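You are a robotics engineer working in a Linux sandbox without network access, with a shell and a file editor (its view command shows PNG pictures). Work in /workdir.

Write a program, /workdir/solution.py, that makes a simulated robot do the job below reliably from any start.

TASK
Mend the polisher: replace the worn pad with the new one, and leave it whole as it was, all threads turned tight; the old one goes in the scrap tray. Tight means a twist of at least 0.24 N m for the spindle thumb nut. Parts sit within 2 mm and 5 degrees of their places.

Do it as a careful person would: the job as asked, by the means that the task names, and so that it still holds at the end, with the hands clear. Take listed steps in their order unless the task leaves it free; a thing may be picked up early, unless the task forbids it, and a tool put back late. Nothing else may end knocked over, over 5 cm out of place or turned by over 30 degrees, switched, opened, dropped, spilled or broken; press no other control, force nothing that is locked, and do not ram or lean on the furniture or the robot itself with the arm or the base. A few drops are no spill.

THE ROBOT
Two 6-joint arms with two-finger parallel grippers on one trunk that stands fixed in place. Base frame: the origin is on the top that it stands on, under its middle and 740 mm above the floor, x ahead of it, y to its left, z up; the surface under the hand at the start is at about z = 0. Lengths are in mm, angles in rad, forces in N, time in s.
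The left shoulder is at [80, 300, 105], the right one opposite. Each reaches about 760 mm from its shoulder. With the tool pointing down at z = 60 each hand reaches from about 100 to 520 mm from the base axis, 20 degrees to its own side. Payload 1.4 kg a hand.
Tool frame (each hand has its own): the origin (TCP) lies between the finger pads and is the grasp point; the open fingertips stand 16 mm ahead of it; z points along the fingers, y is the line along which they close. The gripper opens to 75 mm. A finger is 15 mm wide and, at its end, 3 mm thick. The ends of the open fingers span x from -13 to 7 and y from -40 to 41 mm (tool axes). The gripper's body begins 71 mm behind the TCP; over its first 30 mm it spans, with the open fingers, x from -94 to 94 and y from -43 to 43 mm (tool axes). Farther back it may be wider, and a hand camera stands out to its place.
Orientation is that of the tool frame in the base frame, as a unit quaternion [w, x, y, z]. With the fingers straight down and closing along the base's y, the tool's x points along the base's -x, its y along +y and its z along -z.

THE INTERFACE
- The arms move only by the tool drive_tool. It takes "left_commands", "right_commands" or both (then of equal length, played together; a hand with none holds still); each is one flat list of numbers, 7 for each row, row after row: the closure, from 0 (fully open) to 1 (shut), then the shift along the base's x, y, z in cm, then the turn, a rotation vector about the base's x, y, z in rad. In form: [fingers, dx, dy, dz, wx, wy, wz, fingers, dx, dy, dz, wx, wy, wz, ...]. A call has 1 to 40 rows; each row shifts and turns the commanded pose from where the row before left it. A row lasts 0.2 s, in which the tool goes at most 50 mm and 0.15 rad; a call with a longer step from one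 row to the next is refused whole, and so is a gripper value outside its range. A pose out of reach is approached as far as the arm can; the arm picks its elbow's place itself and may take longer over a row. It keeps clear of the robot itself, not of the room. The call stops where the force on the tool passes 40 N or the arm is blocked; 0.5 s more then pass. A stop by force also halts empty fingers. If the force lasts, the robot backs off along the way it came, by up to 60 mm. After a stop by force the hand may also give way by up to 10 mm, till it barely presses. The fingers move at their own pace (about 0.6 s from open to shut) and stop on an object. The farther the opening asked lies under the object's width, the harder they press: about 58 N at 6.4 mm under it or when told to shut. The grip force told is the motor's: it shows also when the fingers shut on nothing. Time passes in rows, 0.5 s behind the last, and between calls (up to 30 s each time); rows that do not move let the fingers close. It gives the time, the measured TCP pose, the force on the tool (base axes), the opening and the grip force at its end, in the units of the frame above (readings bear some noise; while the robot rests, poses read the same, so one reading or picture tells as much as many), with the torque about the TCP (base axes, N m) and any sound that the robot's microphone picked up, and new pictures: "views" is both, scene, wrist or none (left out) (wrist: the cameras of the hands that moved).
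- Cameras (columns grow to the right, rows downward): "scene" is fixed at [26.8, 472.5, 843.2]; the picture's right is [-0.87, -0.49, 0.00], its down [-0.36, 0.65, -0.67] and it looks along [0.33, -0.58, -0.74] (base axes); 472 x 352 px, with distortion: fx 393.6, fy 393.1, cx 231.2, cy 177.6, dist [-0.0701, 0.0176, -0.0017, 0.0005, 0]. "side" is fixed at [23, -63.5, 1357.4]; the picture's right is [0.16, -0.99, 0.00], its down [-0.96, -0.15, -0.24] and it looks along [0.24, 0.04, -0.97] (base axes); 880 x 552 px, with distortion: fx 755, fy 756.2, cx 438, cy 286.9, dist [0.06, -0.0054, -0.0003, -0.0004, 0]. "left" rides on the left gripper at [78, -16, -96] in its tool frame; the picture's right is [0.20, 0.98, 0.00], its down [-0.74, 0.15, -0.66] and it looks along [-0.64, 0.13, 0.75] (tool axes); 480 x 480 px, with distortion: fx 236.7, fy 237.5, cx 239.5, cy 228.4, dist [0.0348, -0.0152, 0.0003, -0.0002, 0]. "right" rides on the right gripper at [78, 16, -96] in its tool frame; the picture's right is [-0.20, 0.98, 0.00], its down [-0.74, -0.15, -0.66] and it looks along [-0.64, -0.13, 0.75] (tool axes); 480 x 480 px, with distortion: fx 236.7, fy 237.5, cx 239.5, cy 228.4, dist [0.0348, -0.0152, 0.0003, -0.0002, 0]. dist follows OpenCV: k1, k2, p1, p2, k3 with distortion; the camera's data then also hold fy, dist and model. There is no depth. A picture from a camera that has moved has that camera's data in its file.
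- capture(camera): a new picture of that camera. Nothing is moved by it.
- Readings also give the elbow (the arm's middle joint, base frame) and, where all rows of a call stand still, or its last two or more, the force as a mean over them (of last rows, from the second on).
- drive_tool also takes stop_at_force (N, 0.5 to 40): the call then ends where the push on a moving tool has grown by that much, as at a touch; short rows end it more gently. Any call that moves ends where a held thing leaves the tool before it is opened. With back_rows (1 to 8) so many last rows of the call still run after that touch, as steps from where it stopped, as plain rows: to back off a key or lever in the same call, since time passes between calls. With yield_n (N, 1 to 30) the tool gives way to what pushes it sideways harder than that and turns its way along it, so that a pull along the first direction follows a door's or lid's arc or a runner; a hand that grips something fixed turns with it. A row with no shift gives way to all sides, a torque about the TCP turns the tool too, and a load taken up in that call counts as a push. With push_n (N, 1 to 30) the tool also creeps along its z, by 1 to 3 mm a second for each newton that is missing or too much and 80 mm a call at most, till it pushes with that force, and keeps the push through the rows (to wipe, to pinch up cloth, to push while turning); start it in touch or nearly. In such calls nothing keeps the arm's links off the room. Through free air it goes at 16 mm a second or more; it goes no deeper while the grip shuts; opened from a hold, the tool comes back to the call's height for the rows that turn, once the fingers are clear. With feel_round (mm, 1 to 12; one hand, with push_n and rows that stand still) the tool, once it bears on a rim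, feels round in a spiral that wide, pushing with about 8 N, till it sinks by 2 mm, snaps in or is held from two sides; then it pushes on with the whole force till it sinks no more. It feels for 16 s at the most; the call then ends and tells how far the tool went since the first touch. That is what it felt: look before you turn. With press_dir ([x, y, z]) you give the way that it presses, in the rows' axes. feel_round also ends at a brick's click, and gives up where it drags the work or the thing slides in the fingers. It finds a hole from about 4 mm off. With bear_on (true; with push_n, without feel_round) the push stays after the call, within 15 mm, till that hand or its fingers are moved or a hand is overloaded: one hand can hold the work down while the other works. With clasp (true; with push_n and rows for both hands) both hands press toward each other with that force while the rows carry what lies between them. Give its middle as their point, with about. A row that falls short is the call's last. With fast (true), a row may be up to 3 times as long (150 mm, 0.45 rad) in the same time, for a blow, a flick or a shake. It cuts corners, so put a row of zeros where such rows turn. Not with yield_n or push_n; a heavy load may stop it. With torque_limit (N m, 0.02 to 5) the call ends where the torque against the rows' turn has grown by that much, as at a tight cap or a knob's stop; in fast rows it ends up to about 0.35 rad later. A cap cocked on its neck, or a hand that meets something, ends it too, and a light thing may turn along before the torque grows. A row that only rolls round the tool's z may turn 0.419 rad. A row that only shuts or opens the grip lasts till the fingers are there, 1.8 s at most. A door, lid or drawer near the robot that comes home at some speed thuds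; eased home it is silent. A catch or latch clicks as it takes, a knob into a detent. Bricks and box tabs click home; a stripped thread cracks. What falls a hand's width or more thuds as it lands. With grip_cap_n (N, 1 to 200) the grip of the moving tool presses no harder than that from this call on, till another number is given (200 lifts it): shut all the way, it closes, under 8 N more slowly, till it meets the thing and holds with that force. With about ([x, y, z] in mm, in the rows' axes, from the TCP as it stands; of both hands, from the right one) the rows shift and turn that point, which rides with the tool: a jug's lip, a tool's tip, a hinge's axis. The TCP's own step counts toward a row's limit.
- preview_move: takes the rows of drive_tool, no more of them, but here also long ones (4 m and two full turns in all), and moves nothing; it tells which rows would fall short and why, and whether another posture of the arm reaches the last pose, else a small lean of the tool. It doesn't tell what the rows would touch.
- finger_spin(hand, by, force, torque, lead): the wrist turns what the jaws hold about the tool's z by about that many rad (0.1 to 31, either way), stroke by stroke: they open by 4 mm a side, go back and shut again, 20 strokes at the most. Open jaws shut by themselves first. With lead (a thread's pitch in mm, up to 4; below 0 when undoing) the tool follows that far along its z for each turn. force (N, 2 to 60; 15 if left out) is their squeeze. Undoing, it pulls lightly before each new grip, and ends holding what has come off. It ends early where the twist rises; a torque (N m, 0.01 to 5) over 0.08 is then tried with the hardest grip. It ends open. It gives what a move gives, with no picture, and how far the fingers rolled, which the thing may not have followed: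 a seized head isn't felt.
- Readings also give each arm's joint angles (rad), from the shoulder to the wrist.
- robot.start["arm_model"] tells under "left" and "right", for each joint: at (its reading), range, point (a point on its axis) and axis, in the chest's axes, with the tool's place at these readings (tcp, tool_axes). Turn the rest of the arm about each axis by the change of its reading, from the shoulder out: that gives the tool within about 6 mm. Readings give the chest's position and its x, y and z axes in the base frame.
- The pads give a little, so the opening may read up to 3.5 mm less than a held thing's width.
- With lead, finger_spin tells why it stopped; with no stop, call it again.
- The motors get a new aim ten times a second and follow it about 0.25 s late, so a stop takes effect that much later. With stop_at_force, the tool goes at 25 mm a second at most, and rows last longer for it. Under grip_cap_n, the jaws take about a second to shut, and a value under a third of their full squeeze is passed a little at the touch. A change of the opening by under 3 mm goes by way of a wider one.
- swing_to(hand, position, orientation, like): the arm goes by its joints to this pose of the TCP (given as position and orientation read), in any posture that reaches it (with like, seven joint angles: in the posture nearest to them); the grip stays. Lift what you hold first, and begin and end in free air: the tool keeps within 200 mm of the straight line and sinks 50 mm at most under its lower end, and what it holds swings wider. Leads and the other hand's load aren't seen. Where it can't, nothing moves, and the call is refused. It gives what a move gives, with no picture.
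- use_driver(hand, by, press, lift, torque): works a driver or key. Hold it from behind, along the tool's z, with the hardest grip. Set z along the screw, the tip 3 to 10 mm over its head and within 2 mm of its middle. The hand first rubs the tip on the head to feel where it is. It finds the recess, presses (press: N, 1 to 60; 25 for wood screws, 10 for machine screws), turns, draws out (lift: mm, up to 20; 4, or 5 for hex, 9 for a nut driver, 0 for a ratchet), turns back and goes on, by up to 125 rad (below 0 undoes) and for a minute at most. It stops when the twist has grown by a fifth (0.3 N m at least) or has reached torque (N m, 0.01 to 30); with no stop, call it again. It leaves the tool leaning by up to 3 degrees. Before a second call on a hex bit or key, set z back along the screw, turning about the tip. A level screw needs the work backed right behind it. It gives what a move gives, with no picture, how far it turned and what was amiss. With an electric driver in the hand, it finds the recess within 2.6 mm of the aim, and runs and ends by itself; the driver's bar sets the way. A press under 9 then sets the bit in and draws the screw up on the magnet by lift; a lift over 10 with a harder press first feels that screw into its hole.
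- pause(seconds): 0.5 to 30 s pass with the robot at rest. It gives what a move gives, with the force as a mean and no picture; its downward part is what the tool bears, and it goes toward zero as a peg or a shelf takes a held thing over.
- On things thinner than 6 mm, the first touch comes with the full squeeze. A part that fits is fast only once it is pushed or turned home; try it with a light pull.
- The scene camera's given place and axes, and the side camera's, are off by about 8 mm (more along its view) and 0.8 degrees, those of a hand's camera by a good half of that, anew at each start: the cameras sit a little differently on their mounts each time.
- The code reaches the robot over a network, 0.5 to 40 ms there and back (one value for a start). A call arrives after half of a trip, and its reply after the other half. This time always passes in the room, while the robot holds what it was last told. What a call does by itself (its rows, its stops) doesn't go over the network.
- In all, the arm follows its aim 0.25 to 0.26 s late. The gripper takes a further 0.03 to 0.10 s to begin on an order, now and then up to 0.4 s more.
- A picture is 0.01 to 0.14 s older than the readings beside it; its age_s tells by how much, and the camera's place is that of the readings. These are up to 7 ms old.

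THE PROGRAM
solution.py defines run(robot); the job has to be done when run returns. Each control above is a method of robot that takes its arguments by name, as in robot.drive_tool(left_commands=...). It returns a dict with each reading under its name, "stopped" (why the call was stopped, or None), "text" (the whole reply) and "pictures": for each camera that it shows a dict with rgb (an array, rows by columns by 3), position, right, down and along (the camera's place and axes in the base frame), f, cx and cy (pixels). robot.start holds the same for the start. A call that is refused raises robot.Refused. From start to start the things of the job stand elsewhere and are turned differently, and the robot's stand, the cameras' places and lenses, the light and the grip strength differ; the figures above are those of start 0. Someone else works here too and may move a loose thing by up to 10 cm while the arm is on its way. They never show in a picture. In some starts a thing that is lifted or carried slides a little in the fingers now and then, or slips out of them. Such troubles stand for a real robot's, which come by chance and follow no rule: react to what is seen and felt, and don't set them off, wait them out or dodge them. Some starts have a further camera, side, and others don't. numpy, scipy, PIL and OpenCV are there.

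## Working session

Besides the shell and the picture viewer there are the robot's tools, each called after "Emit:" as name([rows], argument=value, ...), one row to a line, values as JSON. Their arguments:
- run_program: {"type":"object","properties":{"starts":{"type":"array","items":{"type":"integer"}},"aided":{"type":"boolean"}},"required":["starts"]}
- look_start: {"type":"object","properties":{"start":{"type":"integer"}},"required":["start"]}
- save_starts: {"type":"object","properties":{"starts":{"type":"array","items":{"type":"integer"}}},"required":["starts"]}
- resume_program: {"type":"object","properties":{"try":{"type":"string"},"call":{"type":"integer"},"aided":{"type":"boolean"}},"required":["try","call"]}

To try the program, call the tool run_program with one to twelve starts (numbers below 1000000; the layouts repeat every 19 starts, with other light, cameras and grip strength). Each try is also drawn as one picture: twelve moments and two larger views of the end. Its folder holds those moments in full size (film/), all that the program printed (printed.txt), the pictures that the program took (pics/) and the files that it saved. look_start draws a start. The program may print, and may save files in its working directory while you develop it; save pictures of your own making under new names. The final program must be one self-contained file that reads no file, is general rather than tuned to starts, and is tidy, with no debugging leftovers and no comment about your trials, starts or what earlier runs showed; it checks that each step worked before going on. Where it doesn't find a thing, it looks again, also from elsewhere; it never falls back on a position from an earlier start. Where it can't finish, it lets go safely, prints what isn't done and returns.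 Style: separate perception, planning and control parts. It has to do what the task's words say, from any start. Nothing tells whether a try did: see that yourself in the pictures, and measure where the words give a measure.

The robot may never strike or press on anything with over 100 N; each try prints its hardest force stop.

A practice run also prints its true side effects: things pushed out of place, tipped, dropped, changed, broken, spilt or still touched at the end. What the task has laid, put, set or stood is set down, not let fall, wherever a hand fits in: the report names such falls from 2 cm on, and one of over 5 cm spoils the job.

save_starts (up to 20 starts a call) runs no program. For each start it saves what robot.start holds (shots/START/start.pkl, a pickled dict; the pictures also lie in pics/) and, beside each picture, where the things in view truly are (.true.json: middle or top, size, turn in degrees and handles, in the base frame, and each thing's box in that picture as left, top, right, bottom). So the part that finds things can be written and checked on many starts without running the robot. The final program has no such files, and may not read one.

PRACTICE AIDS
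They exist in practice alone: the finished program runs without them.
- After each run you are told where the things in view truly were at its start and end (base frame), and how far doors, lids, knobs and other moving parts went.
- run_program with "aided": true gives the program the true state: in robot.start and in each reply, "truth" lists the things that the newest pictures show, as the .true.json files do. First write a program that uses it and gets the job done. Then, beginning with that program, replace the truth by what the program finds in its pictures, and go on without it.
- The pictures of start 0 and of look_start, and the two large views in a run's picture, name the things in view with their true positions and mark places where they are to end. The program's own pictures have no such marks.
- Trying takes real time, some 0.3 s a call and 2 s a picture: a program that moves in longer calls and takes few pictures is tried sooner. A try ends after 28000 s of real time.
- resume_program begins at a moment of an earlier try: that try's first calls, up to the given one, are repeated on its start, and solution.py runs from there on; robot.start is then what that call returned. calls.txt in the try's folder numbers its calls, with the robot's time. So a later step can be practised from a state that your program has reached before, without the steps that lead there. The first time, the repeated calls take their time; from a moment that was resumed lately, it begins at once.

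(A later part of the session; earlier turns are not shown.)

View /tmp/m.png

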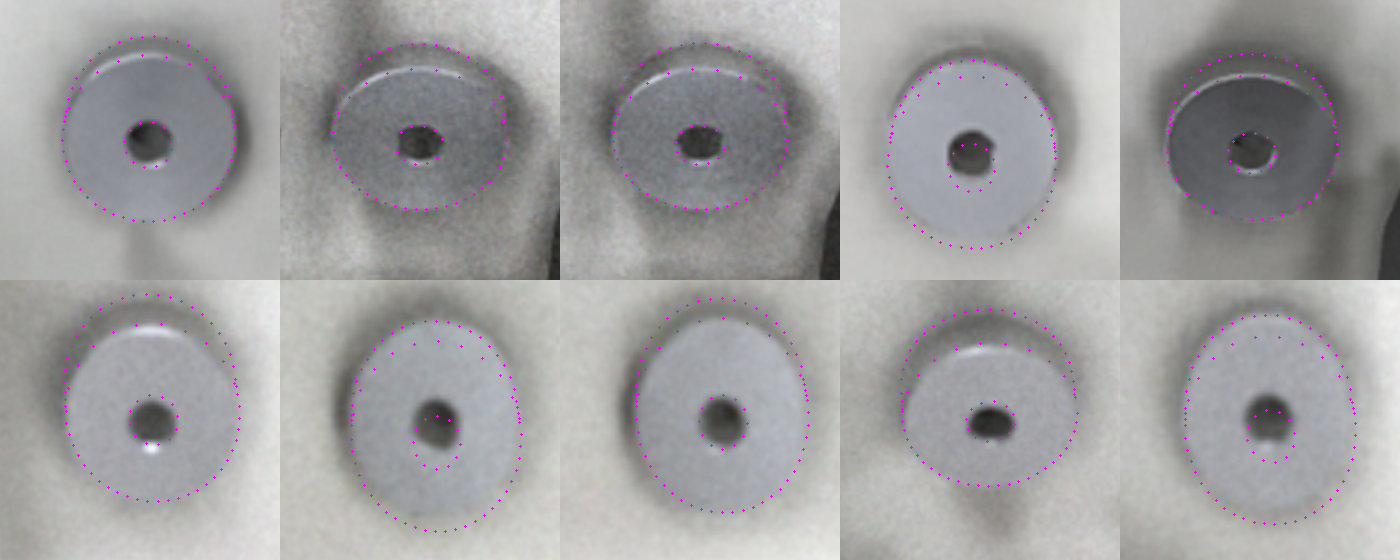

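```bash
cd /workdir; wc -l src/*.py; cat src/b_models.py; cat src/c_perception.py
```

```text
  140 src/a_geometry.py
   43 src/b_models.py
  347 src/c_perception.py
   86 src/d_tracker.py
  219 src/e_planning.py
  206 src/f_control.py
  492 src/g_job.py
 1533 total


# =============================================================================
# Shapes and colours of the things
# =============================================================================

GREEN, WARM, DARK, ANY = range(4)  # what changes across an edge
Paint = namedtuple("Paint", "hue hue_range saturation value")
Block = namedtuple("Block", "name half top paint")


class Part(namedtuple("Part", "name profile seat grip cue paint")):
    """A round part: (radius, height) corners from its foot up, the height of its foot on the spindle,
    and how far above its foot the fingertips end when they hold it."""

    @property
    def radius(self):
        return max(radius for radius, _ in self.profile)

    @property
    def height(self):
        return self.profile[-1][1]


TABLE_PAINT = Paint(0, 180, (0, 0.22), (55, 400))
HOUSING = Block("polisher", (65, 65), 51.5, Paint(122, 28, (0.2, 1), (25, 400)))
TRAY = Block("scrap tray", (60, 55), 30, Paint(0, 16, (0.45, 1), (25, 400)))
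NEIGHBOUR = Block("neighbouring appliance", (45, 45), 100, Paint(186, 20, (0.35, 1), (20, 400)))

PAD_PROFILE = ((22.7, 0), (26.1, 3.4), (26.1, 22.4), (23.5, 25))
NEW_PAD = Part("new pad", PAD_PROFILE, 68, 9, WARM, Paint(49, 12, (0.62, 1), (90, 400)))
WORN_PAD = Part("worn pad", PAD_PROFILE, 68, 9, ANY, Paint(38, 18, (0.28, 0.85), (15, 150)))
FLANGE = Part("clamp flange", ((17.9, 0), (17.9, 9)), 93, 3, ANY, Paint(0, 180, (0, 0.3), (30, 400)))
NUT = Part("thumb nut", ((15.5, 0), (15.5, 14)), 102, 5, DARK, Paint(0, 180, (0, 1), (0, 95)))
OLD_STACK, NEW_STACK = (WORN_PAD, FLANGE, NUT), (NEW_PAD, FLANGE, NUT)

HOUSING_ROUND, COLLAR_RADIUS = 8.2, 34.0
SPINDLE_TIP, THREAD_TOP, THREAD_PITCH = 116.0, 109.0, 1.25
BORE_RADIUS, BOARD_TOP, TRAY_FLOOR = 5.0, 8.0, 4.0

FULL_OPENING = 75.0
FINGERTIP = np.array([1.0, 0.0, 16.0])
FINGER = np.array([(-41.4, 1.2, -25), (-7.7, 0, 16), (5.3, 0, 16), (5.3, 2.8, 16), (5.5, 7.5, -11), (5.6, 20.3, -42)])


# =============================================================================
# Perception
# =============================================================================

Edges = namedtuple("Edges", "points tangents outwards cue sign")
Fit = namedtuple("Fit", "step information share")


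class Picture:
    """A white-balanced picture with its lens, its camera's pose and a mask of what the gripper leaves open."""

    def __init__(self, data):
        rgb = data["rgb"].astype(np.float32)
        sample = rgb[::4, ::4].reshape(-1, 3)
        top = sample.max(1)
        grey = sample[(top > np.median(top)) & (top < 250) & (sample.min(1) > 0.7 * top)]
        self.rgb = rgb * (160 / np.median(grey, 0)) if len(grey) > 100 else rgb
        self.focal = np.array([data["f"], data.get("fy", data["f"])])
        self.centre = np.array([data["cx"], data["cy"]])
        self.lens = np.array(data.get("dist", np.zeros(5)), float)
        axes = np.array([data["right"], data["down"], data["along"]]).T
        self.camera = pose(data["position"], Rotation.from_matrix(axes).as_matrix())
        self.open = np.pad(np.ones(np.subtract(rgb.shape[:2], 8), np.uint8), 4)

    @cached_property
    def hsv(self):
        return cv2.cvtColor(cv2.GaussianBlur(self.rgb, (0, 0), 0.8), cv2.COLOR_RGB2HSV)

    @cached_property
    def cues(self):
        red, green, blue = cv2.split(self.rgb)
        return np.stack([green - (red + blue) / 2, red - blue, -self.rgb.max(2)], -1)

    @cached_property
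    def grain(self):
        """The direction of edges as a doubled angle, fading where there is no edge."""
        smooth = cv2.GaussianBlur(np.log(self.rgb + 20), (0, 0), 1.5)
        down, right = np.gradient(smooth, axis=(0, 1))
        return ((right + 1j * down) ** 2).sum(2) / ((right ** 2 + down ** 2).sum(2) + 6e-4)

    def painted(self, paint):
        hue, saturation, value = cv2.split(self.hsv)
        return ((np.abs((hue - paint.hue + 180) % 360 - 180) <= paint.hue_range)
                & (saturation >= paint.saturation[0]) & (saturation <= paint.saturation[1])
                & (value >= paint.value[0]) & (value <= paint.value[1]))

    def project(self, points):
        """Pixels of points given in the camera's frame."""
        depth = np.maximum(points[..., 2], 0.3 * length(points))
        x, y = points[..., 0] / depth, points[..., 1] / depth
        k1, k2, p1, p2, k3 = self.lens
        r2 = x * x + y * y
        capped = np.minimum(r2, 2.5)
        gain = 1 + capped * (k1 + capped * (k2 + capped * k3))
        return np.stack([x * gain + 2 * p1 * x * y + p2 * (r2 + 2 * x * x),
                         y * gain + p1 * (r2 + 2 * y * y) + 2 * p2 * x * y], -1) * self.focal + self.centre

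    def pixels(self, points):
        """Pixels of points given in the base frame."""
        return self.project(carry(inverse(self.camera), points))

    def read(self, layer, pixels):
        at = np.clip(np.rint(pixels), 0, np.array(layer.shape[1::-1]) - 1).astype(int)
        return layer[at[..., 1], at[..., 0]]

    def without(self, covers):
        """The open mask less the given convex point sets (in the camera's frame)."""
        hidden = np.zeros_like(self.open)
        for cover in covers:
            cv2.fillConvexPoly(hidden, cv2.convexHull(np.rint(self.project(cover)).astype(np.int32)), 1)
        return self.open * (1 - cv2.dilate(hidden, np.ones((5, 5), np.uint8)))

    def visible(self, edges, frame, covers=()):
        return select(edges, self.read(self.without(covers), self.project(carry(frame, edges.points))) > 0)

    def trace(self, edges, frame):
        """Pixels of model edges and their outward normals in the picture."""
        points = carry(frame, edges.points)
        pixels = self.project(points)
        along = unit(self.project(points + 0.1 * edges.tangents @ frame[:3, :3].T) - pixels)
        normals = along[:, ::-1] * [1, -1]
        out = self.project(points + 0.1 * edges.outwards @ frame[:3, :3].T) - pixels
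        return pixels, normals * np.where((normals * out).sum(1) < 0, -1, 1)[:, None]

    def search(self, edges, pixels, normals, reach):
        """How far along each normal the real edge lies, and how plain it is."""
        steps = np.arange(-reach - 2, reach + 2.01, 0.5)
        across = np.array([-1.2, 0, 1.2])[:, None, None, None] * (normals[:, ::-1] * [1, -1])[:, None]
        where = (pixels[:, None] + steps[:, None] * normals[:, None] + across).astype(np.float32)
        colours = cv2.remap(self.rgb, where.reshape(-1, len(steps), 2), None, cv2.INTER_LINEAR,
                            borderMode=cv2.BORDER_REPLICATE).reshape(3, len(pixels), len(steps), 3).mean(0)
        colours = np.concatenate([colours, colours.max(2, keepdims=True)], 2)
        red, green, blue, top = np.moveaxis(-2 * gaussian_filter1d(colours, 1.5, axis=1, order=1), 2, 0)
        slopes = np.stack([green - (red + blue) / 2, red - blue, -top, np.sqrt((red ** 2 + green ** 2 + blue ** 2) / 3)])
        rows = np.arange(len(pixels))
        slope = slopes[edges.cue, rows] * edges.sign[:, None]
        peaks = (slope[:, 1:-1] >= slope[:, :-2]) & (slope[:, 1:-1] > slope[:, 2:]) & (np.abs(steps[1:-1]) <= reach)
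        merit = peaks * slope[:, 1:-1] * np.exp(-0.5 * (steps[1:-1] / reach) ** 2)
        best = merit.argmax(1) + 1
        a, b, c = (slope[rows, best + k] for k in (-1, 0, 1))
        offsets = steps[best] + 0.25 * (a - c) / np.minimum(a - 2 * b + c, -1e-6)
        found = merit.max(1) > 2.5
        return np.where(found, offsets, 0), found * np.minimum(b / 8, 1)


# ---- Outline models; `frame` is always the thing's pose in the camera's frame ----

def edges_of(points, tangents, outwards, cue, sign=1):
    ones = np.ones((len(points), 1))
    return Edges(points, tangents * ones, outwards * ones, np.full(len(points), cue), np.full(len(points), sign))


def join(groups):
    return Edges(*(np.concatenate(field) for field in zip(*groups)))


def select(edges, keep):
    return Edges(*(field[keep] for field in edges))


def eye_of(frame):
    return inverse(frame)[:3, 3]


def ring_edges(radius, z, cue, sign=1, count=48):
    out = circle(count)
    return edges_of(out * radius + UP * z, np.cross(UP, out), out, cue, sign)


def part_outline(part, eye, foot=0.0):
    """Silhouette of a round part whose foot is at the given height."""
    line = np.array([(0, 0), *part.profile, (0, part.height)], float) + [0, foot]
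    faces = unit(np.diff(line, axis=0))[:, ::-1] * [1, -1]
    groups = []
    for k, (radius, z) in enumerate(line[1:-1]):
        ring = ring_edges(radius, z, part.cue)
        lower, upper = (ring.outwards * face[0] + UP * face[1] for face in faces[k:k + 2])
        sight = eye - ring.points
        groups.append(select(ring._replace(outwards=lower + upper), (sight * lower).sum(1) * (sight * upper).sum(1) < 0))
    for low, high, face in zip(line[1:-2], line[2:-1], faces[1:-1]):
        cosine = (low @ face - eye[2] * face[1]) / (face[0] * length(eye[:2]) + 1e-9)
        if abs(cosine) < 1:
            share = np.linspace(0, 1, int(length(high - low) / 3) + 2)[1:-1, None]
            for side in (-1, 1):
                out = rotation(UP * (bearing(eye) + side * np.arccos(cosine)))[:, 0]
                a, b = out * low[0] + UP * low[1], out * high[0] + UP * high[1]
                groups.append(edges_of(a + share * (b - a), unit(b - a), out * face[0] + UP * face[1], part.cue))
    return join(groups)


def part_points(part, foot=0.0):
    return np.vstack([circle(24) * radius + UP * (z + foot) for radius, z in part.profile])


def housing_outline(eye):
    """The far edges of the housing's top and the near rim of its collar."""
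    groups = []
    inner = HOUSING.half[0] - HOUSING_ROUND
    for out in circle(4):
        if eye @ out < HOUSING.half[0] - 3:
            along = np.cross(UP, out)
            axis = out * inner + UP * (HOUSING.top - HOUSING_ROUND)
            sight = eye - axis - along * (eye @ along)
            sine = HOUSING_ROUND / length(sight)
            normal = unit(sight) * sine + np.cross(along, unit(sight)) * np.sqrt(1 - sine ** 2)
            points = axis + normal * HOUSING_ROUND + np.outer(np.linspace(-inner, inner, 24), along)
            groups.append(edges_of(points, along, normal, GREEN))
    collar = ring_edges(COLLAR_RADIUS, HOUSING.top, GREEN, -1, 64)
    return join(groups + [select(collar, collar.outwards @ unit(eye * FLAT) > -0.2)])


def finger_outline(width):
    groups = []
    for side in (-1, 1):
        corners = (FINGER + [0, width / 2, 0]) * [1, side, 1]
        outs = np.array([(-1, 0, 1), (0, -side, 0.5), (1, 0, 1), (0, side, 0), (0, side, 0)])
        for a, b, out, count in zip(corners, corners[1:], outs, (12, 8, 5, 12, 6)):
            groups.append(edges_of(a + np.outer(np.linspace(0.2, 0.8, count), b - a), unit(b - a), out, DARK))
    return join(groups)


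def gripper_covers(width):
    """Convex pieces of the gripper that its own camera sees, in the tool's frame."""
    tip = np.vstack([FINGER[:5], (5.5, 0, -11)])
    root = np.vstack([FINGER[[0, 4, 5]], (-75, 0, -58), (5.6, 0, -58), (5.6, 30, -58)])
    fingers = [(piece + [0, width / 2, 0]) * [1, side, 1] for side in (-1, 1) for piece in (tip, root)]
    return fingers + [grid([-100, 6], [-68, 68], [-58, -110])]


# ---- Fitting and finding ----

def fit_outline(picture, outline, place, prior, start, reaches):
    """Find the step with which outline(place(step)) lies on the picture's edges; prior is its covariance."""
    step, stiffness = np.array(start, float), np.linalg.inv(prior)
    probes = np.diag([1e-2] * 3 + [1e-4] * 3)
    for reach in reaches:
        frame = place(step)
        edges = outline(frame)
        if len(edges.points) < 12:
            return Fit(np.zeros(6), np.zeros((6, 6)), 0.0)
        pixels, normals = picture.trace(edges, frame)
        offsets, strength = picture.search(edges, pixels, normals, reach)
        slopes = np.stack([((picture.project(carry(place(step + probe), edges.points)) - pixels) * normals).sum(1)
                           / probe.sum() for probe in probes], 1)
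        change, scale = np.zeros(6), max(0.4, reach / 6)
        for k in range(8):
            misses = offsets - slopes @ change
            weights = strength / (1 + (misses / (scale * max(1, 4 - k))) ** 2) / (2 * scale) ** 2
            information = slopes.T @ (slopes * weights[:, None])
            change = np.linalg.solve(information + stiffness, slopes.T @ (weights * offsets) - stiffness @ step)
        step = step + change
    return Fit(step, information, np.mean((np.abs(misses) < 0.9) & (strength > 0)))


def shift_scores(picture, edges, frame, shifts):
    """How well the edges match the picture when shifted by each of the given numbers of pixels."""
    pixels, normals = picture.trace(edges, frame)
    inside, outside = (picture.read(picture.cues, pixels + side * 2.5 * normals + shifts[:, None]) for side in (-1, 1))
    contrast = (inside - outside)[:, np.arange(len(pixels)), edges.cue] * edges.sign
    return np.clip(contrast / 25, -1, 1).mean(1)


def fit_mount(pictures, widths, stated):
    """The camera's true pose in the tool's frame, from the outline of the fingers in its pictures."""
    outlines = [finger_outline(width) for width in widths]
    shifts = grid(around(27, 1.5), around(27, 1.5))
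    depths = around(15, 3)
    scores = [sum(shift_scores(picture, edges, inverse(stated @ pose(UP * depth)), shifts)
                  for picture, edges in zip(pictures, outlines)) for depth in depths]
    row, column = np.unravel_index(np.argmax(scores), np.shape(scores))
    aside = -shifts[column] * carry(inverse(stated), FINGERTIP)[2] / pictures[0].focal
    start = np.r_[stated[:3, :3] @ np.r_[aside, depths[row]], 0, 0, 0]
    prior = spread(5, 5, 5, 0.008, 0.008, 0.008)
    fits = [fit_outline(picture, lambda frame, edges=edges: edges, lambda step: inverse(nudge(stated, step)),
                        prior, start, (5, 3, 2, 2)) for picture, edges in zip(pictures, outlines)]
    steps = [fit.step for fit in fits if fit.share >= max(other.share for other in fits) - 0.08]
    return nudge(stated, np.mean(steps, 0))


def block_scores(picture, paint, block, places):
    """How well a box's silhouette bounds the painted pixels, for rows of x, y, yaw."""
    turns = places[:, 2:] + np.arange(4) * np.pi / 2
    out = np.stack([np.cos(turns), np.sin(turns), 0 * turns], -1)
    half = np.tile(block.half, 2)
    middles = (places * FLAT)[:, None] + out * half[:, None]
    far = ((picture.camera[:3, 3] - middles) * out).sum(-1) < 0
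    along = np.cross(UP, out) * np.roll(half, 1)[:, None]
    points = (middles + UP * block.top * far[..., None]) + np.multiply.outer(np.linspace(-0.8, 0.8, 7), along)
    score = 0
    for gap in (3, 9):
        inner, outer = picture.pixels(points - gap * out), picture.pixels(points + gap * out)
        seen = picture.read(picture.open, inner) * picture.read(picture.open, outer)
        score = score + ((picture.read(paint, inner) * 1.0 - picture.read(paint, outer)) * seen).mean((0, 2)) / 2
    return score


def find_blocks(picture, block):
    """Candidates (score, [x, y, yaw]) for a box that stands on the table."""
    paint = picture.painted(block.paint)
    xs, ys = np.arange(30, 620, 4.0), np.arange(-520, 460, 4.0)
    cells = grid(xs, ys, [block.top / 2])
    pixels = picture.pixels(cells)
    plan = (picture.read(paint, pixels) * picture.read(picture.open, pixels)).reshape(len(xs), len(ys))
    count, labels = cv2.connectedComponents(cv2.morphologyEx(plan, cv2.MORPH_OPEN, np.ones((3, 3), np.uint8)))
    found = []
    for label in range(1, count):
        blob = cells[labels.ravel() == label]
        if len(blob) * 16 > 0.8 * np.prod(block.half):
            place = blob.mean(0) * FLAT
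            for reach, pitch, turn, notch in ((48, 6, 1.5, 0.2), (6, 2, 0.16, 0.04)):
                places = place + grid(around(reach, pitch), around(reach, pitch), around(turn, notch))
                scores = block_scores(picture, paint, block, places)
                place = places[scores.argmax()]
            found.append((scores.max(), place))
    return found


def best_block(block, pictures):
    """A box's place in the picture that shows it best, or None; drawings of it on the shelf lie farther off."""
    found = [min([box for box in find_blocks(picture, block) if box[0] > 0.25], key=lambda box: box[1][0], default=(0, None))
             for picture in pictures]
    return max(found, key=lambda box: box[0], default=(0, None))[1]


def align_camera(picture, polisher):
    """Shift a fixed camera so that it sees the polisher at the given place."""
    gaps = [(polisher - place) * FLAT for _, place in find_blocks(picture, HOUSING)]
    picture.camera[:3, 3] += min([gap for gap in gaps if length(gap) < 60], key=length, default=0)


def part_scores(picture, part, feet):
    """How much the picture looks like the part standing with its foot at each of the given points."""
    out = circle(20)
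    far = ((picture.camera[:3, 3] - feet) @ out.T < part.radius)[..., None]
    (low_radius, low), (high_radius, high) = part.profile[len(part.profile) // 2 - 1:][:2]
    rings = [picture.pixels(feet[:, None] + out * radius + UP * z) for radius, z in ((low_radius, low), (high_radius, high))]
    tangents = [np.roll(ring, 1, 1) - np.roll(ring, -1, 1) for ring in rings]
    pixels, tangent = np.where(far, *rings[::-1]), unit(np.where(far, *tangents[::-1])) @ [1, 1j]
    edge = -(picture.read(picture.grain, pixels) * np.conj(tangent) ** 2).real * picture.read(picture.open, pixels)
    face = picture.pixels(feet[:, None] + out[::2] * 0.6 * part.radius + UP * part.height)
    shape = edge.mean(1)
    if part is FLANGE:
        bore = picture.pixels(feet[:, None] + out[::4] * 2 + UP * part.height)
        inside, outside = (picture.read(picture.hsv[..., 2], pixels) + 10 for pixels in (bore, face))
        darker = np.clip(np.log(outside.min(1) / inside.mean(1)) / 0.25, 0, 1)
        shape = np.where(feet[:, 2] < NEW_PAD.seat, darker * (0.4 + 0.6 * shape), shape)
    return shape * picture.read(picture.painted(part.paint), face).mean(1)


def fit_part(picture, part, frame, prior, reaches):
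    """Fit a round part near the pose `frame` (in the base frame); the step is in the part's own axes."""
    def outline(seen):
        groups = [part_outline(part, eye_of(seen)), ring_edges(BORE_RADIUS, part.height, ANY, count=10)]
        if part is FLANGE:
            rim = ring_edges(part.radius - 0.5, part.height, ANY)
            groups.append(select(rim, rim.outwards @ unit(eye_of(seen) * FLAT) > 0.5))
        return picture.visible(join(groups), seen)

    seen = inverse(picture.camera) @ frame
    fit = fit_outline(picture, outline, lambda step: seen @ nudge(np.eye(4), step), prior, np.zeros(6), reaches)
    return frame @ nudge(np.eye(4), fit.step), fit.share


def find_part(picture, part, feet, aside, upward):
    """Merit and foot of the part if it stands within about `aside` and `upward` of one of the given points."""
    feet = feet[picture.read(picture.open, picture.pixels(feet + UP * part.height)) > 0]
    scores = part_scores(picture, part, feet) if len(feet) else np.zeros(1)
    best = (0.0, None)
    for _ in range(3):
        if scores.max() < 0.35:
            break
        foot, score = feet[scores.argmax()], scores.max()
        frame, share = fit_part(picture, part, pose(foot), spread(aside, aside, upward, 0.015, 0.015, 0.001), (5, 3, 2, 2))
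        if share > 0.55 and score * share > best[0]:
            best = (score * share, frame[:3, 3])
        scores[length(feet - foot) < part.radius] = 0
    return best


def looks_bare(picture, spots, radius):
    """Whether the table is seen, with nothing on it, all around each spot."""
    offsets = grid(around(radius, 5), around(radius, 5), [0])
    pixels = picture.pixels(spots[:, None] + offsets[length(offsets) <= radius])
    plain = picture.painted(TABLE_PAINT) & (np.abs(picture.grain) < 0.75) & (picture.open > 0)
    return picture.read(plain, pixels).mean(1) > 0.98
```

```bash
cd /workdir; cat src/g_job.py
```

```text
# =============================================================================
# The job
# =============================================================================

class Bench:
    """Where the things are, kept in step with the planner's room."""

    def __init__(self, planner):
        self.tracker, self.room = planner.tracker, planner.room
        self.stack = {part: part.seat for part in OLD_STACK}
        self.lying, self.last_seen = {}, {}
        self.tray = self.board = None
        self.nut_threaded, self.nut_tight = True, False

    def on_axis(self, height):
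        return at_height(self.tracker.polisher()[:3, 3], height)

    def foot(self, part):
        return self.on_axis(self.stack[part]) if part in self.stack else self.lying.get(part)

    def stacked(self):
        return tuple(sorted(self.stack, key=self.stack.get))

    def scrapped(self):
        return WORN_PAD in self.lying and self.in_tray(self.lying[WORN_PAD], WORN_PAD.radius - 6)

    def forget(self, part):
        if self.foot(part) is not None:
            self.last_seen[part] = self.foot(part)
        self.stack.pop(part, None)
        self.lying.pop(part, None)
        self.room.solids.pop(part.name, None)

    def note_stacked(self, part, height):
        self.forget(part)
        self.stack[part] = height

    def note_lying(self, part, foot):
        self.forget(part)
        self.lying[part] = foot
        self.room.put(part.name, foot, radius=part.radius, top=foot[2] + part.height)

    def note_polisher(self):
        middle = self.on_axis(0)
        self.room.put(HOUSING.name, middle, self.tracker.state[2], np.subtract(HOUSING.half, 8), 8, HOUSING.top + 1)
        self.room.put("stack", middle, radius=28, top=SPINDLE_TIP)
        self.room.note_depth(HOUSING.name, middle[0] + HOUSING.half[0] + 1)

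    def note_tray(self, place):
        self.tray = upright(place * FLAT, place[2])
        self.room.put(TRAY.name, place, place[2], np.subtract(TRAY.half, 2), top=TRAY.top, hollow=True)
        self.room.put("tray floor", place, place[2], TRAY.half, top=-20)
        self.room.note_depth(TRAY.name, place[0] + TRAY.half[0] + 6)

    def note_neighbour(self, place):
        self.room.put(NEIGHBOUR.name, place, 0, NEIGHBOUR.half, 8, NEIGHBOUR.top + 5)

    def note_board(self, middle):
        self.board = middle * FLAT
        self.room.put("board", middle, radius=70, top=BOARD_TOP)

    def in_tray(self, points, margin=0.0):
        return (np.abs(carry(inverse(self.tray), points)[..., :2]) < np.subtract(TRAY.half, 3 + margin)).all(-1)

    def feet_around(self, part, middle, reach):
        """Points at which a loose part could stand, on whatever lies under them."""
        feet = middle * FLAT + grid(around(reach, 2.5), around(reach, 2.5), [0])
        feet = feet[(length(feet - middle * FLAT) <= reach) & (feet[:, 0] > 20) & (feet[:, 0] < self.room.shelf + 30)
                    & (length(feet - self.on_axis(0)) > COLLAR_RADIUS)]
        for other, foot in self.lying.items():
            if other is not part:
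                feet = feet[length(feet - foot * FLAT) > other.radius + part.radius - 6]
        if self.board is not None:
            feet[length(feet - self.board) < 56, 2] = BOARD_TOP
        if self.tray is not None:
            feet[self.in_tray(feet), 2] = TRAY_FLOOR
        feet[(np.abs(carry(inverse(self.tracker.polisher()), feet)[:, :2]) < HOUSING.half).all(1), 2] = HOUSING.top
        return feet


class Scout:
    """Moves the cameras about and keeps the bench up to date."""

    def __init__(self, robot, hands, bench):
        self.robot, self.hands, self.bench = robot, hands, bench
        self.planner, self.tracker = hands.planner, bench.tracker
        self.overviews = []

    def look(self, needs_polisher=False):
        """A picture from the working hand; the housing in it refines the hand's pose."""
        arm = self.hands.working
        picture = arm.picture()
        covers = [part_points(part, height) for part, height in self.bench.stack.items()]
        covers.append(np.vstack([circle(8) * 18 + UP * NEW_PAD.seat, circle(8) * 5 + UP * SPINDLE_TIP]))
        if arm.load:
            covers.append(carry(inverse(self.tracker.polisher()) @ arm.pose @ arm.hold, part_points(arm.load) * 1.1))
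        if self.tracker.observe(picture, arm.side, covers):
            self.bench.note_polisher()
        elif needs_polisher:
            raise Astray("the polisher isn't seen where it was")
        return picture

    def fixed_views(self):
        cameras = [name for name in ("side", "scene") if name in self.robot.start["pictures"]]
        return [Picture(self.robot.capture(camera=name)["pictures"][name]) for name in cameras]

    def hand_views(self, spot=None):
        """Pictures from above, one viewpoint after another: of the given spot, then of the whole bench."""
        arms = [self.hands.working] if self.hands.working.load else self.hands.arms.values()
        for arm in sorted(arms, key=lambda arm: 0 if spot is None else length(spot - arm.chain.base)):
            mirror = np.sign(arm.chain.base[1])
            views = [(spot, turn) for turn in (0, 0.7, -0.7) if spot is not None]
            views += [(np.array([x, y * mirror, 0.0]), 0) for x, y in ((300, 230), (330, 80), (190, 120), (220, -30))]
            for middle, turn in views:
                view = self.planner.viewpoint(arm.side, middle, turn)
                if view is not None:
                    self.hands.use(arm.side).rise()
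                    arm.swing(view)
                    yield self.look()

    def survey(self):
        """Find the polisher, the tray and the new pad, and learn how each hand truly stands."""
        for side, arm in self.hands.arms.items():
            first, first_width = Picture(self.robot.start["pictures"][side]), arm.width
            arm.move(raised(arm.pose, max(CARRY_HEIGHT - arm.lowest, 10)))
            arm.swing(self.planner.rest(side))
            arm.open()
            second = Picture(self.robot.capture(camera=side)["pictures"][side])
            self.tracker.mounts[side] = fit_mount([first, second], [first_width, arm.width], self.tracker.mounts[side])
        fixed = self.fixed_views()
        self.locate_polisher(fixed, SIDES[::-1])
        for picture in fixed:
            align_camera(picture, self.tracker.state[:3])
        self.overviews += fixed
        self.bench.note_tray(self.find_block(TRAY, self.overviews))
        neighbour = best_block(NEIGHBOUR, self.overviews)
        if neighbour is not None:
            self.bench.note_neighbour(neighbour)
        foot = at_height(self.find(NEW_PAD, fixed + self.overviews), BOARD_TOP)
        self.bench.note_board(foot)
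        self.bench.note_lying(NEW_PAD, foot)

    def locate_polisher(self, pictures, sides):
        """Find the polisher roughly, then let each of the given hands see it from two viewpoints."""
        self.tracker.guess_polisher(self.find_block(HOUSING, pictures))
        self.bench.note_polisher()
        for side in sides:
            arm, seen = self.hands.use(side), []
            for turn in np.array([0, 0.5, -0.5, 0.25, -0.25]) * np.sign(arm.chain.base[1]):
                view = self.planner.viewpoint(side, self.bench.on_axis(0), turn) if len(seen) < 2 else None
                if view is not None:
                    arm.rise()
                    arm.swing(view)
                    with suppress(Astray):
                        seen.append(self.look(needs_polisher=True))
            if not seen:
                raise Unfinished(f"the {side} hand's camera doesn't find the polisher")
            self.overviews += seen

    def find_block(self, block, pictures, near=None):
        """A box's place, from the given pictures or else from new ones."""
        for batch in itertools.chain([pictures], ([picture] for picture in self.hand_views(near))):
            place = best_block(block, batch)
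            if place is not None:
                return place
        raise Unfinished(f"the {block.name} is nowhere to be seen")

    def spot(self, part, picture, middle, reach):
        """Look in one picture for a loose part around a point; note and return its foot."""
        merit, foot = find_part(picture, part, self.bench.feet_around(part, middle, reach), 5, 4 if part is NEW_PAD else 1.5)
        rival = {NUT: FLANGE, FLANGE: NUT}.get(part)
        if foot is None or rival and find_part(picture, rival, foot + grid(*[around(6, 2)] * 2, [0]), 5, 1.5)[0] > merit:
            return None
        self.bench.note_lying(part, foot)
        return foot

    def on_spindle(self, part, picture):
        """Whether the part is seen on the spindle, above what is there already; notes its height."""
        low = max([NEW_PAD.seat] + [other.seat + other.height for other in self.bench.stack if other is not part])
        feet = np.array([self.bench.on_axis(height) for height in np.arange(low, SPINDLE_TIP - 3, 1.5)])
        _, foot = find_part(picture, part, feet, 0.7, 2)
        if foot is None or length(foot - self.bench.on_axis(foot[2])) > 3:
            return False
        self.bench.note_stacked(part, foot[2])
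        return True

    def find(self, part, pictures=()):
        """Look for a part all over the bench; returns its foot."""
        self.bench.forget(part)
        for picture in itertools.chain(pictures, self.hand_views(self.bench.last_seen.get(part))):
            lately_held = part in self.bench.last_seen
            if lately_held and self.on_spindle(part, picture) or self.spot(part, picture, BENCH_MIDDLE, 400) is not None:
                return self.bench.foot(part)
        raise Unfinished(f"the {part.name} is nowhere to be seen")

    def check_load(self, picture):
        """See how the held part sits in the fingers now."""
        arm = self.hands.working
        prior = spread(1.5, 1.5, 1.5, 0.02, 0.02, 0.001)
        frame, share = fit_part(picture, arm.load, arm.pose @ arm.hold, prior, (9, 6, 4, 3, 2, 2))
        if share > 0.5:
            arm.hold = inverse(arm.pose) @ frame


class Carrier:
    """Picks parts up and sets them down on the table, in the tray or on the spindle."""

    def __init__(self, scout):
        self.scout, self.hands, self.bench, self.planner = scout, scout.hands, scout.bench, scout.planner

    def goals(self, part):
        """Where the part belongs now, and places on the table for the time being."""
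        bench = self.bench
        below = tuple(other for other in bench.stacked() if other is not part)
        goals = []
        if part is WORN_PAD:
            goals = [at_height(bench.tray[:3, 3], TRAY_FLOOR) - (nearer, 0, 0) for nearer in (0, 10, 18)]
        elif part not in bench.stack and bench.scrapped() and (*below, part) == NEW_STACK[:len(below) + 1]:
            goals = [bench.on_axis(part.seat)]
        return goals, self.planner.free_spots(part, self.scout.overviews, (goals or [bench.on_axis(0)])[0])

    def pick(self, part):
        """Take a part up, unless it turns out to lie elsewhere."""
        bench, planned, lying = self.bench, self.bench.foot(part), part in self.bench.lying
        goals, spots = self.goals(part)
        plan = self.planner.pick(part, planned, goals, np.inf if lying else CRAMPED) or self.planner.pick(part, planned, spots)
        if plan is None:
            raise Unfinished(f"no hand can get at the {part.name}")
        arm = self.hands.use(plan.side)
        arm.rise()
        arm.open(opening_for(part))
        self.hands.hover(plan.hold, planned, plan.yaw)

        def tool(height):
            return raised(tool_for(plan.hold, bench.foot(part), plan.yaw), height)

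        if lying:
            for height, reach in ((65, 125), (part.height + 6, 25)):
                arm.settle(tool(height), tries=1)
                foot = self.scout.spot(part, self.scout.look(), planned, reach)
                if foot is None:
                    bench.forget(part)
                if foot is None or length((foot - planned) * FLAT) > 15:
                    return
                planned = foot
        else:
            self.scout.look(needs_polisher=True)
        arm.settle(tool(0), tolerance=1.2)
        if lying and part.height < 20:
            arm.touch_down(planned[2])
            bench.note_lying(part, at_height(planned, arm.lowest))
        self.grasp(arm, part, plan)

    def grasp(self, arm, part, plan):
        foot = self.bench.foot(part)
        if not arm.shut_on(part, tries=1 if part in self.bench.lying else 3):
            if part in self.bench.lying:
                self.bench.forget(part)
            raise Mishap(f"the fingers didn't close on the {part.name}")
        seen = inverse(arm.pose) @ upright(foot, plan.yaw)
        if not arm.pull():
            self.bench.nut_threaded |= part is NUT and part in self.bench.stack
            arm.open(opening_for(part))
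            raise Mishap(f"the {part.name} doesn't come up")
        arm.load, arm.hold = part, nudge(plan.hold, step_between(plan.hold, seen) * [1, 0, 1, 0, 1, 0])
        self.bench.forget(part)

    def deliver(self, for_good=True):
        """Bring the held part to where it belongs if this hand can, else to the table."""
        arm = self.hands.working
        part = arm.load
        goals, spots = self.goals(part)
        for places in (goals if for_good else [], spots):
            cost, foot, yaw = self.planner.best_goal(arm.side, arm.hold, part, places)
            if cost < np.inf:
                self.hands.hover(arm.hold, foot, yaw)
                self.bench.last_seen[part] = foot
                if foot[2] > HOUSING.top:
                    return self.put_on_spindle(arm, part, yaw)
                return self.set_down(arm, part, foot, yaw)
        raise Unfinished(f"there is no place within reach for the {part.name}")

    def set_down(self, arm, part, foot, yaw):
        picture = self.scout.look()
        self.scout.check_load(picture)
        if self.bench.in_tray(foot):
            picture.open = picture.without([carry(inverse(picture.camera) @ arm.pose @ arm.hold, part_points(part))])
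            place = best_block(TRAY, [picture])
            self.bench.note_tray(self.scout.find_block(TRAY, [], foot) if place is None else place)
            if place is None or not self.bench.in_tray(foot, part.radius + 2):
                return
        arm.settle(tool_for(arm.hold, foot + UP * 8, yaw), tolerance=2.5, tries=2)
        arm.touch_down(foot[2])
        foot = at_height(arm.foot, foot[2])
        if abs(arm.lowest - foot[2]) > 9:
            raise Mishap(f"the {part.name} doesn't come to rest on a flat place")
        arm.open(2 * part.radius + 10)
        arm.rise()
        if self.scout.spot(part, self.scout.look(), foot, 25) is None:
            self.bench.last_seen[part] = foot

    def put_on_spindle(self, arm, part, yaw):
        bench = self.bench
        for aside in ((0, 0), (1.8, 0), (-1.8, 0), (0, 1.5), (0, -1.5), (3.4, 0), (-3.4, 0)):
            for attempt in range(4):
                self.scout.check_load(self.scout.look(needs_polisher=True))
                target = tool_for(arm.hold, carry(upright(bench.on_axis(SPINDLE_TIP + 4), yaw), (*aside, 0)), yaw)
                if attempt and arm.miss(target) < 0.8:
                    break
                arm.settle(target)
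            arm.press_down(arm.lowest - SPINDLE_TIP + 8)
            if arm.lowest < SPINDLE_TIP - 3:
                break
            arm.move(target)
        else:
            raise Mishap(f"the {part.name} doesn't go over the spindle")
        seat = THREAD_TOP if part is NUT else part.seat
        arm.touch_down(seat)
        if arm.lowest > seat + 3 and arm.press_down(6) and arm.lowest > seat + 4:
            raise Mishap(f"the {part.name} sticks on the spindle")
        arm.open(opening_for(part))
        arm.rise()
        self.scout.on_spindle(part, self.scout.look())


class Turner:
    """Works the nut along its thread, stroke by stroke."""

    RUNNING_GRIP, HARD_GRIP = 24, 55
    SEATED, TIGHT = 0.2, 0.6  # N m as read; the readings may be 0.2 off

    def __init__(self, scout):
        self.scout, self.hands, self.bench, self.planner = scout, scout.hands, scout.bench, scout.planner
        self.stroke = None

    def tool(self, yaw):
        return tool_for(self.stroke.hold, self.bench.foot(NUT), yaw)

    def reach(self, direction):
        """Bring a hand over the nut; returns it and the yaws of a stroke in the given direction."""
        self.stroke = self.planner.stroke()
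        if self.stroke is None:
            raise Unfinished("no hand can turn the nut")
        arm, yaws = self.hands.use(self.stroke.side), self.stroke.yaws[::direction]
        arm.rise()
        arm.open(opening_for(NUT))
        self.hands.hover(self.stroke.hold, self.bench.foot(NUT), yaws[0])
        self.scout.look(needs_polisher=True)
        return arm, yaws

    def grip(self, arm, yaw, force):
        arm.settle(self.tool(yaw), tolerance=1.5, tries=2)
        if not arm.shut_on(NUT, force, tries=3):
            raise Mishap("the fingers didn't close on the nut")

    def wind(self, arm, yaws, push=0.0, **options):
        """Turn the gripped nut through the yaws, following it up or down its thread."""
        rise = THREAD_PITCH * (yaws[-1] - yaws[0]) / (2 * np.pi)
        self.bench.stack[NUT] = np.clip(self.bench.stack[NUT] + rise, NUT.seat, THREAD_TOP)
        arm.turn(self.planner.joints(arm.side, [raised(self.tool(yaw), -push) for yaw in yaws[1:]]), 0.28, **options)

    def wind_back(self, arm, yaws):
        """Let go and return to the first of the yaws."""
        now = np.argmin([length(step_between(arm.pose, self.tool(yaw))[3:]) for yaw in yaws])
        arm.open(opening_for(NUT))
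        arm.turn(self.planner.joints(arm.side, [raised(self.tool(yaw), 2) for yaw in yaws[now::-1]]), 0.36)

    def unscrew(self):
        """Turn the nut till a light pull lifts it; it is then in the fingers."""
        bench = self.bench
        arm, yaws = self.reach(1)
        bench.nut_tight = False
        for count in range(int(75 / np.ptp(yaws))):
            self.grip(arm, yaws[0], self.RUNNING_GRIP if count else self.HARD_GRIP)
            self.wind(arm, yaws)
            hold = inverse(arm.pose) @ upright(bench.on_axis(THREAD_TOP), yaws[-1])
            if bench.stack[NUT] > THREAD_TOP - 0.5 and arm.pull():
                arm.load, arm.hold, bench.nut_threaded = NUT, hold, False
                return bench.forget(NUT)
            self.wind_back(arm, yaws)
        raise Unfinished("the nut doesn't come off its thread")

    def screw_on(self):
        """Run the nut down till it meets the flange, and tighten it."""
        bench = self.bench
        arm, yaws = self.reach(-1)
        bench.nut_threaded = True
        for _ in range(int(75 / np.ptp(yaws))):
            self.grip(arm, yaws[0], self.RUNNING_GRIP)
            self.wind(arm, yaws, push=2.5, torque_limit=self.SEATED)
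            seated = arm.reading["stopped"] or bench.stack[NUT] == NUT.seat and arm.twist > self.SEATED
            self.wind_back(arm, yaws)
            if seated and self.tighten(arm, yaws):
                arm.rise()
                self.scout.on_spindle(NUT, self.scout.look())
                bench.nut_tight = True
                return
        raise Mishap("the nut doesn't get tight")

    def tighten(self, arm, yaws):
        """Turn on in small steps with a hard grip; whether the twist grew enough."""
        self.grip(arm, yaws[0], self.HARD_GRIP)
        tight = False
        for count, yaw in enumerate(np.arange(yaws[0], yaws[-1], -0.05)[1:25]):
            arm.move(self.tool(yaw), bearing_on=True)
            if arm.twist > self.TIGHT:
                arm.drive([np.zeros(6)])
                tight = arm.twist > self.TIGHT - 0.08
            if tight or count > 9 and arm.twist < self.SEATED:
                break
        if tight:
            arm.open(opening_for(NUT))
        else:
            self.wind_back(arm, yaws)
        return tight


class Job:
    """Does whatever the state of the bench calls for next, so that a mishap only costs a step."""

    def __init__(self, robot):
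        planner = Planner(Tracker(robot.start))
        self.hands, self.bench = Hands(robot, planner), Bench(planner)
        self.scout = Scout(robot, self.hands, self.bench)
        self.carrier, self.turner = Carrier(self.scout), Turner(self.scout)

    def next_step(self):
        bench, stack = self.bench, self.bench.stacked()
        missing = [part for part in (WORN_PAD, *NEW_STACK) if bench.foot(part) is None]
        if self.hands.working.load:
            return self.carrier.deliver
        if missing:
            return partial(self.scout.find, missing[0])
        if stack != NEW_STACK[:len(stack)]:
            return self.turner.unscrew if bench.nut_threaded else partial(self.carrier.pick, stack[-1])
        if not bench.scrapped():
            return partial(self.carrier.pick, WORN_PAD)
        if stack != NEW_STACK:
            return partial(self.carrier.pick, NEW_STACK[len(stack)])
        return None if bench.nut_tight else self.turner.screw_on

    def recover(self, mishap):
        arm = self.hands.working
        if not arm.load:
            arm.open(max(arm.width + 10, opening_for(NUT)))
        arm.rise()
        if isinstance(mishap, Astray):
            self.hands.withdraw()
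            self.scout.locate_polisher(self.scout.fixed_views(), [arm.side])

    def mend(self):
        self.scout.survey()
        mishap = None
        for _ in range(32):
            try:
                if mishap:
                    self.recover(mishap)
                mishap, step = None, self.next_step()
                if step is None:
                    return
                step()
            except Mishap as error:
                print(f"Trying again: {error}.")
                mishap = error
        raise Unfinished("too many steps went wrong")

    def clear_hands(self):
        with suppress(Mishap, Unfinished):
            if self.hands.working.load:
                self.carrier.deliver(for_good=False)
        with suppress(Mishap):
            self.hands.working.open(max(self.hands.working.width, opening_for(NUT)))
            self.hands.withdraw()

    def undone(self):
        bench = self.bench
        checks = {"the worn pad isn't in the scrap tray": bench.scrapped(),
                  **{f"the {part.name} isn't on the spindle": part in bench.stack for part in NEW_STACK},
                  "the nut hasn't been tightened": bench.nut_tight}
        return [words for words, done in checks.items() if not done]


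def run(robot):
    job = Job(robot)
    try:
        job.mend()
    except (Mishap, Unfinished) as error:
        print(f"Giving up: {error}.")
    job.clear_hands()
    print(f"Not done: {'; '.join(job.undone())}." if job.undone() else "The polisher is mended.")
```

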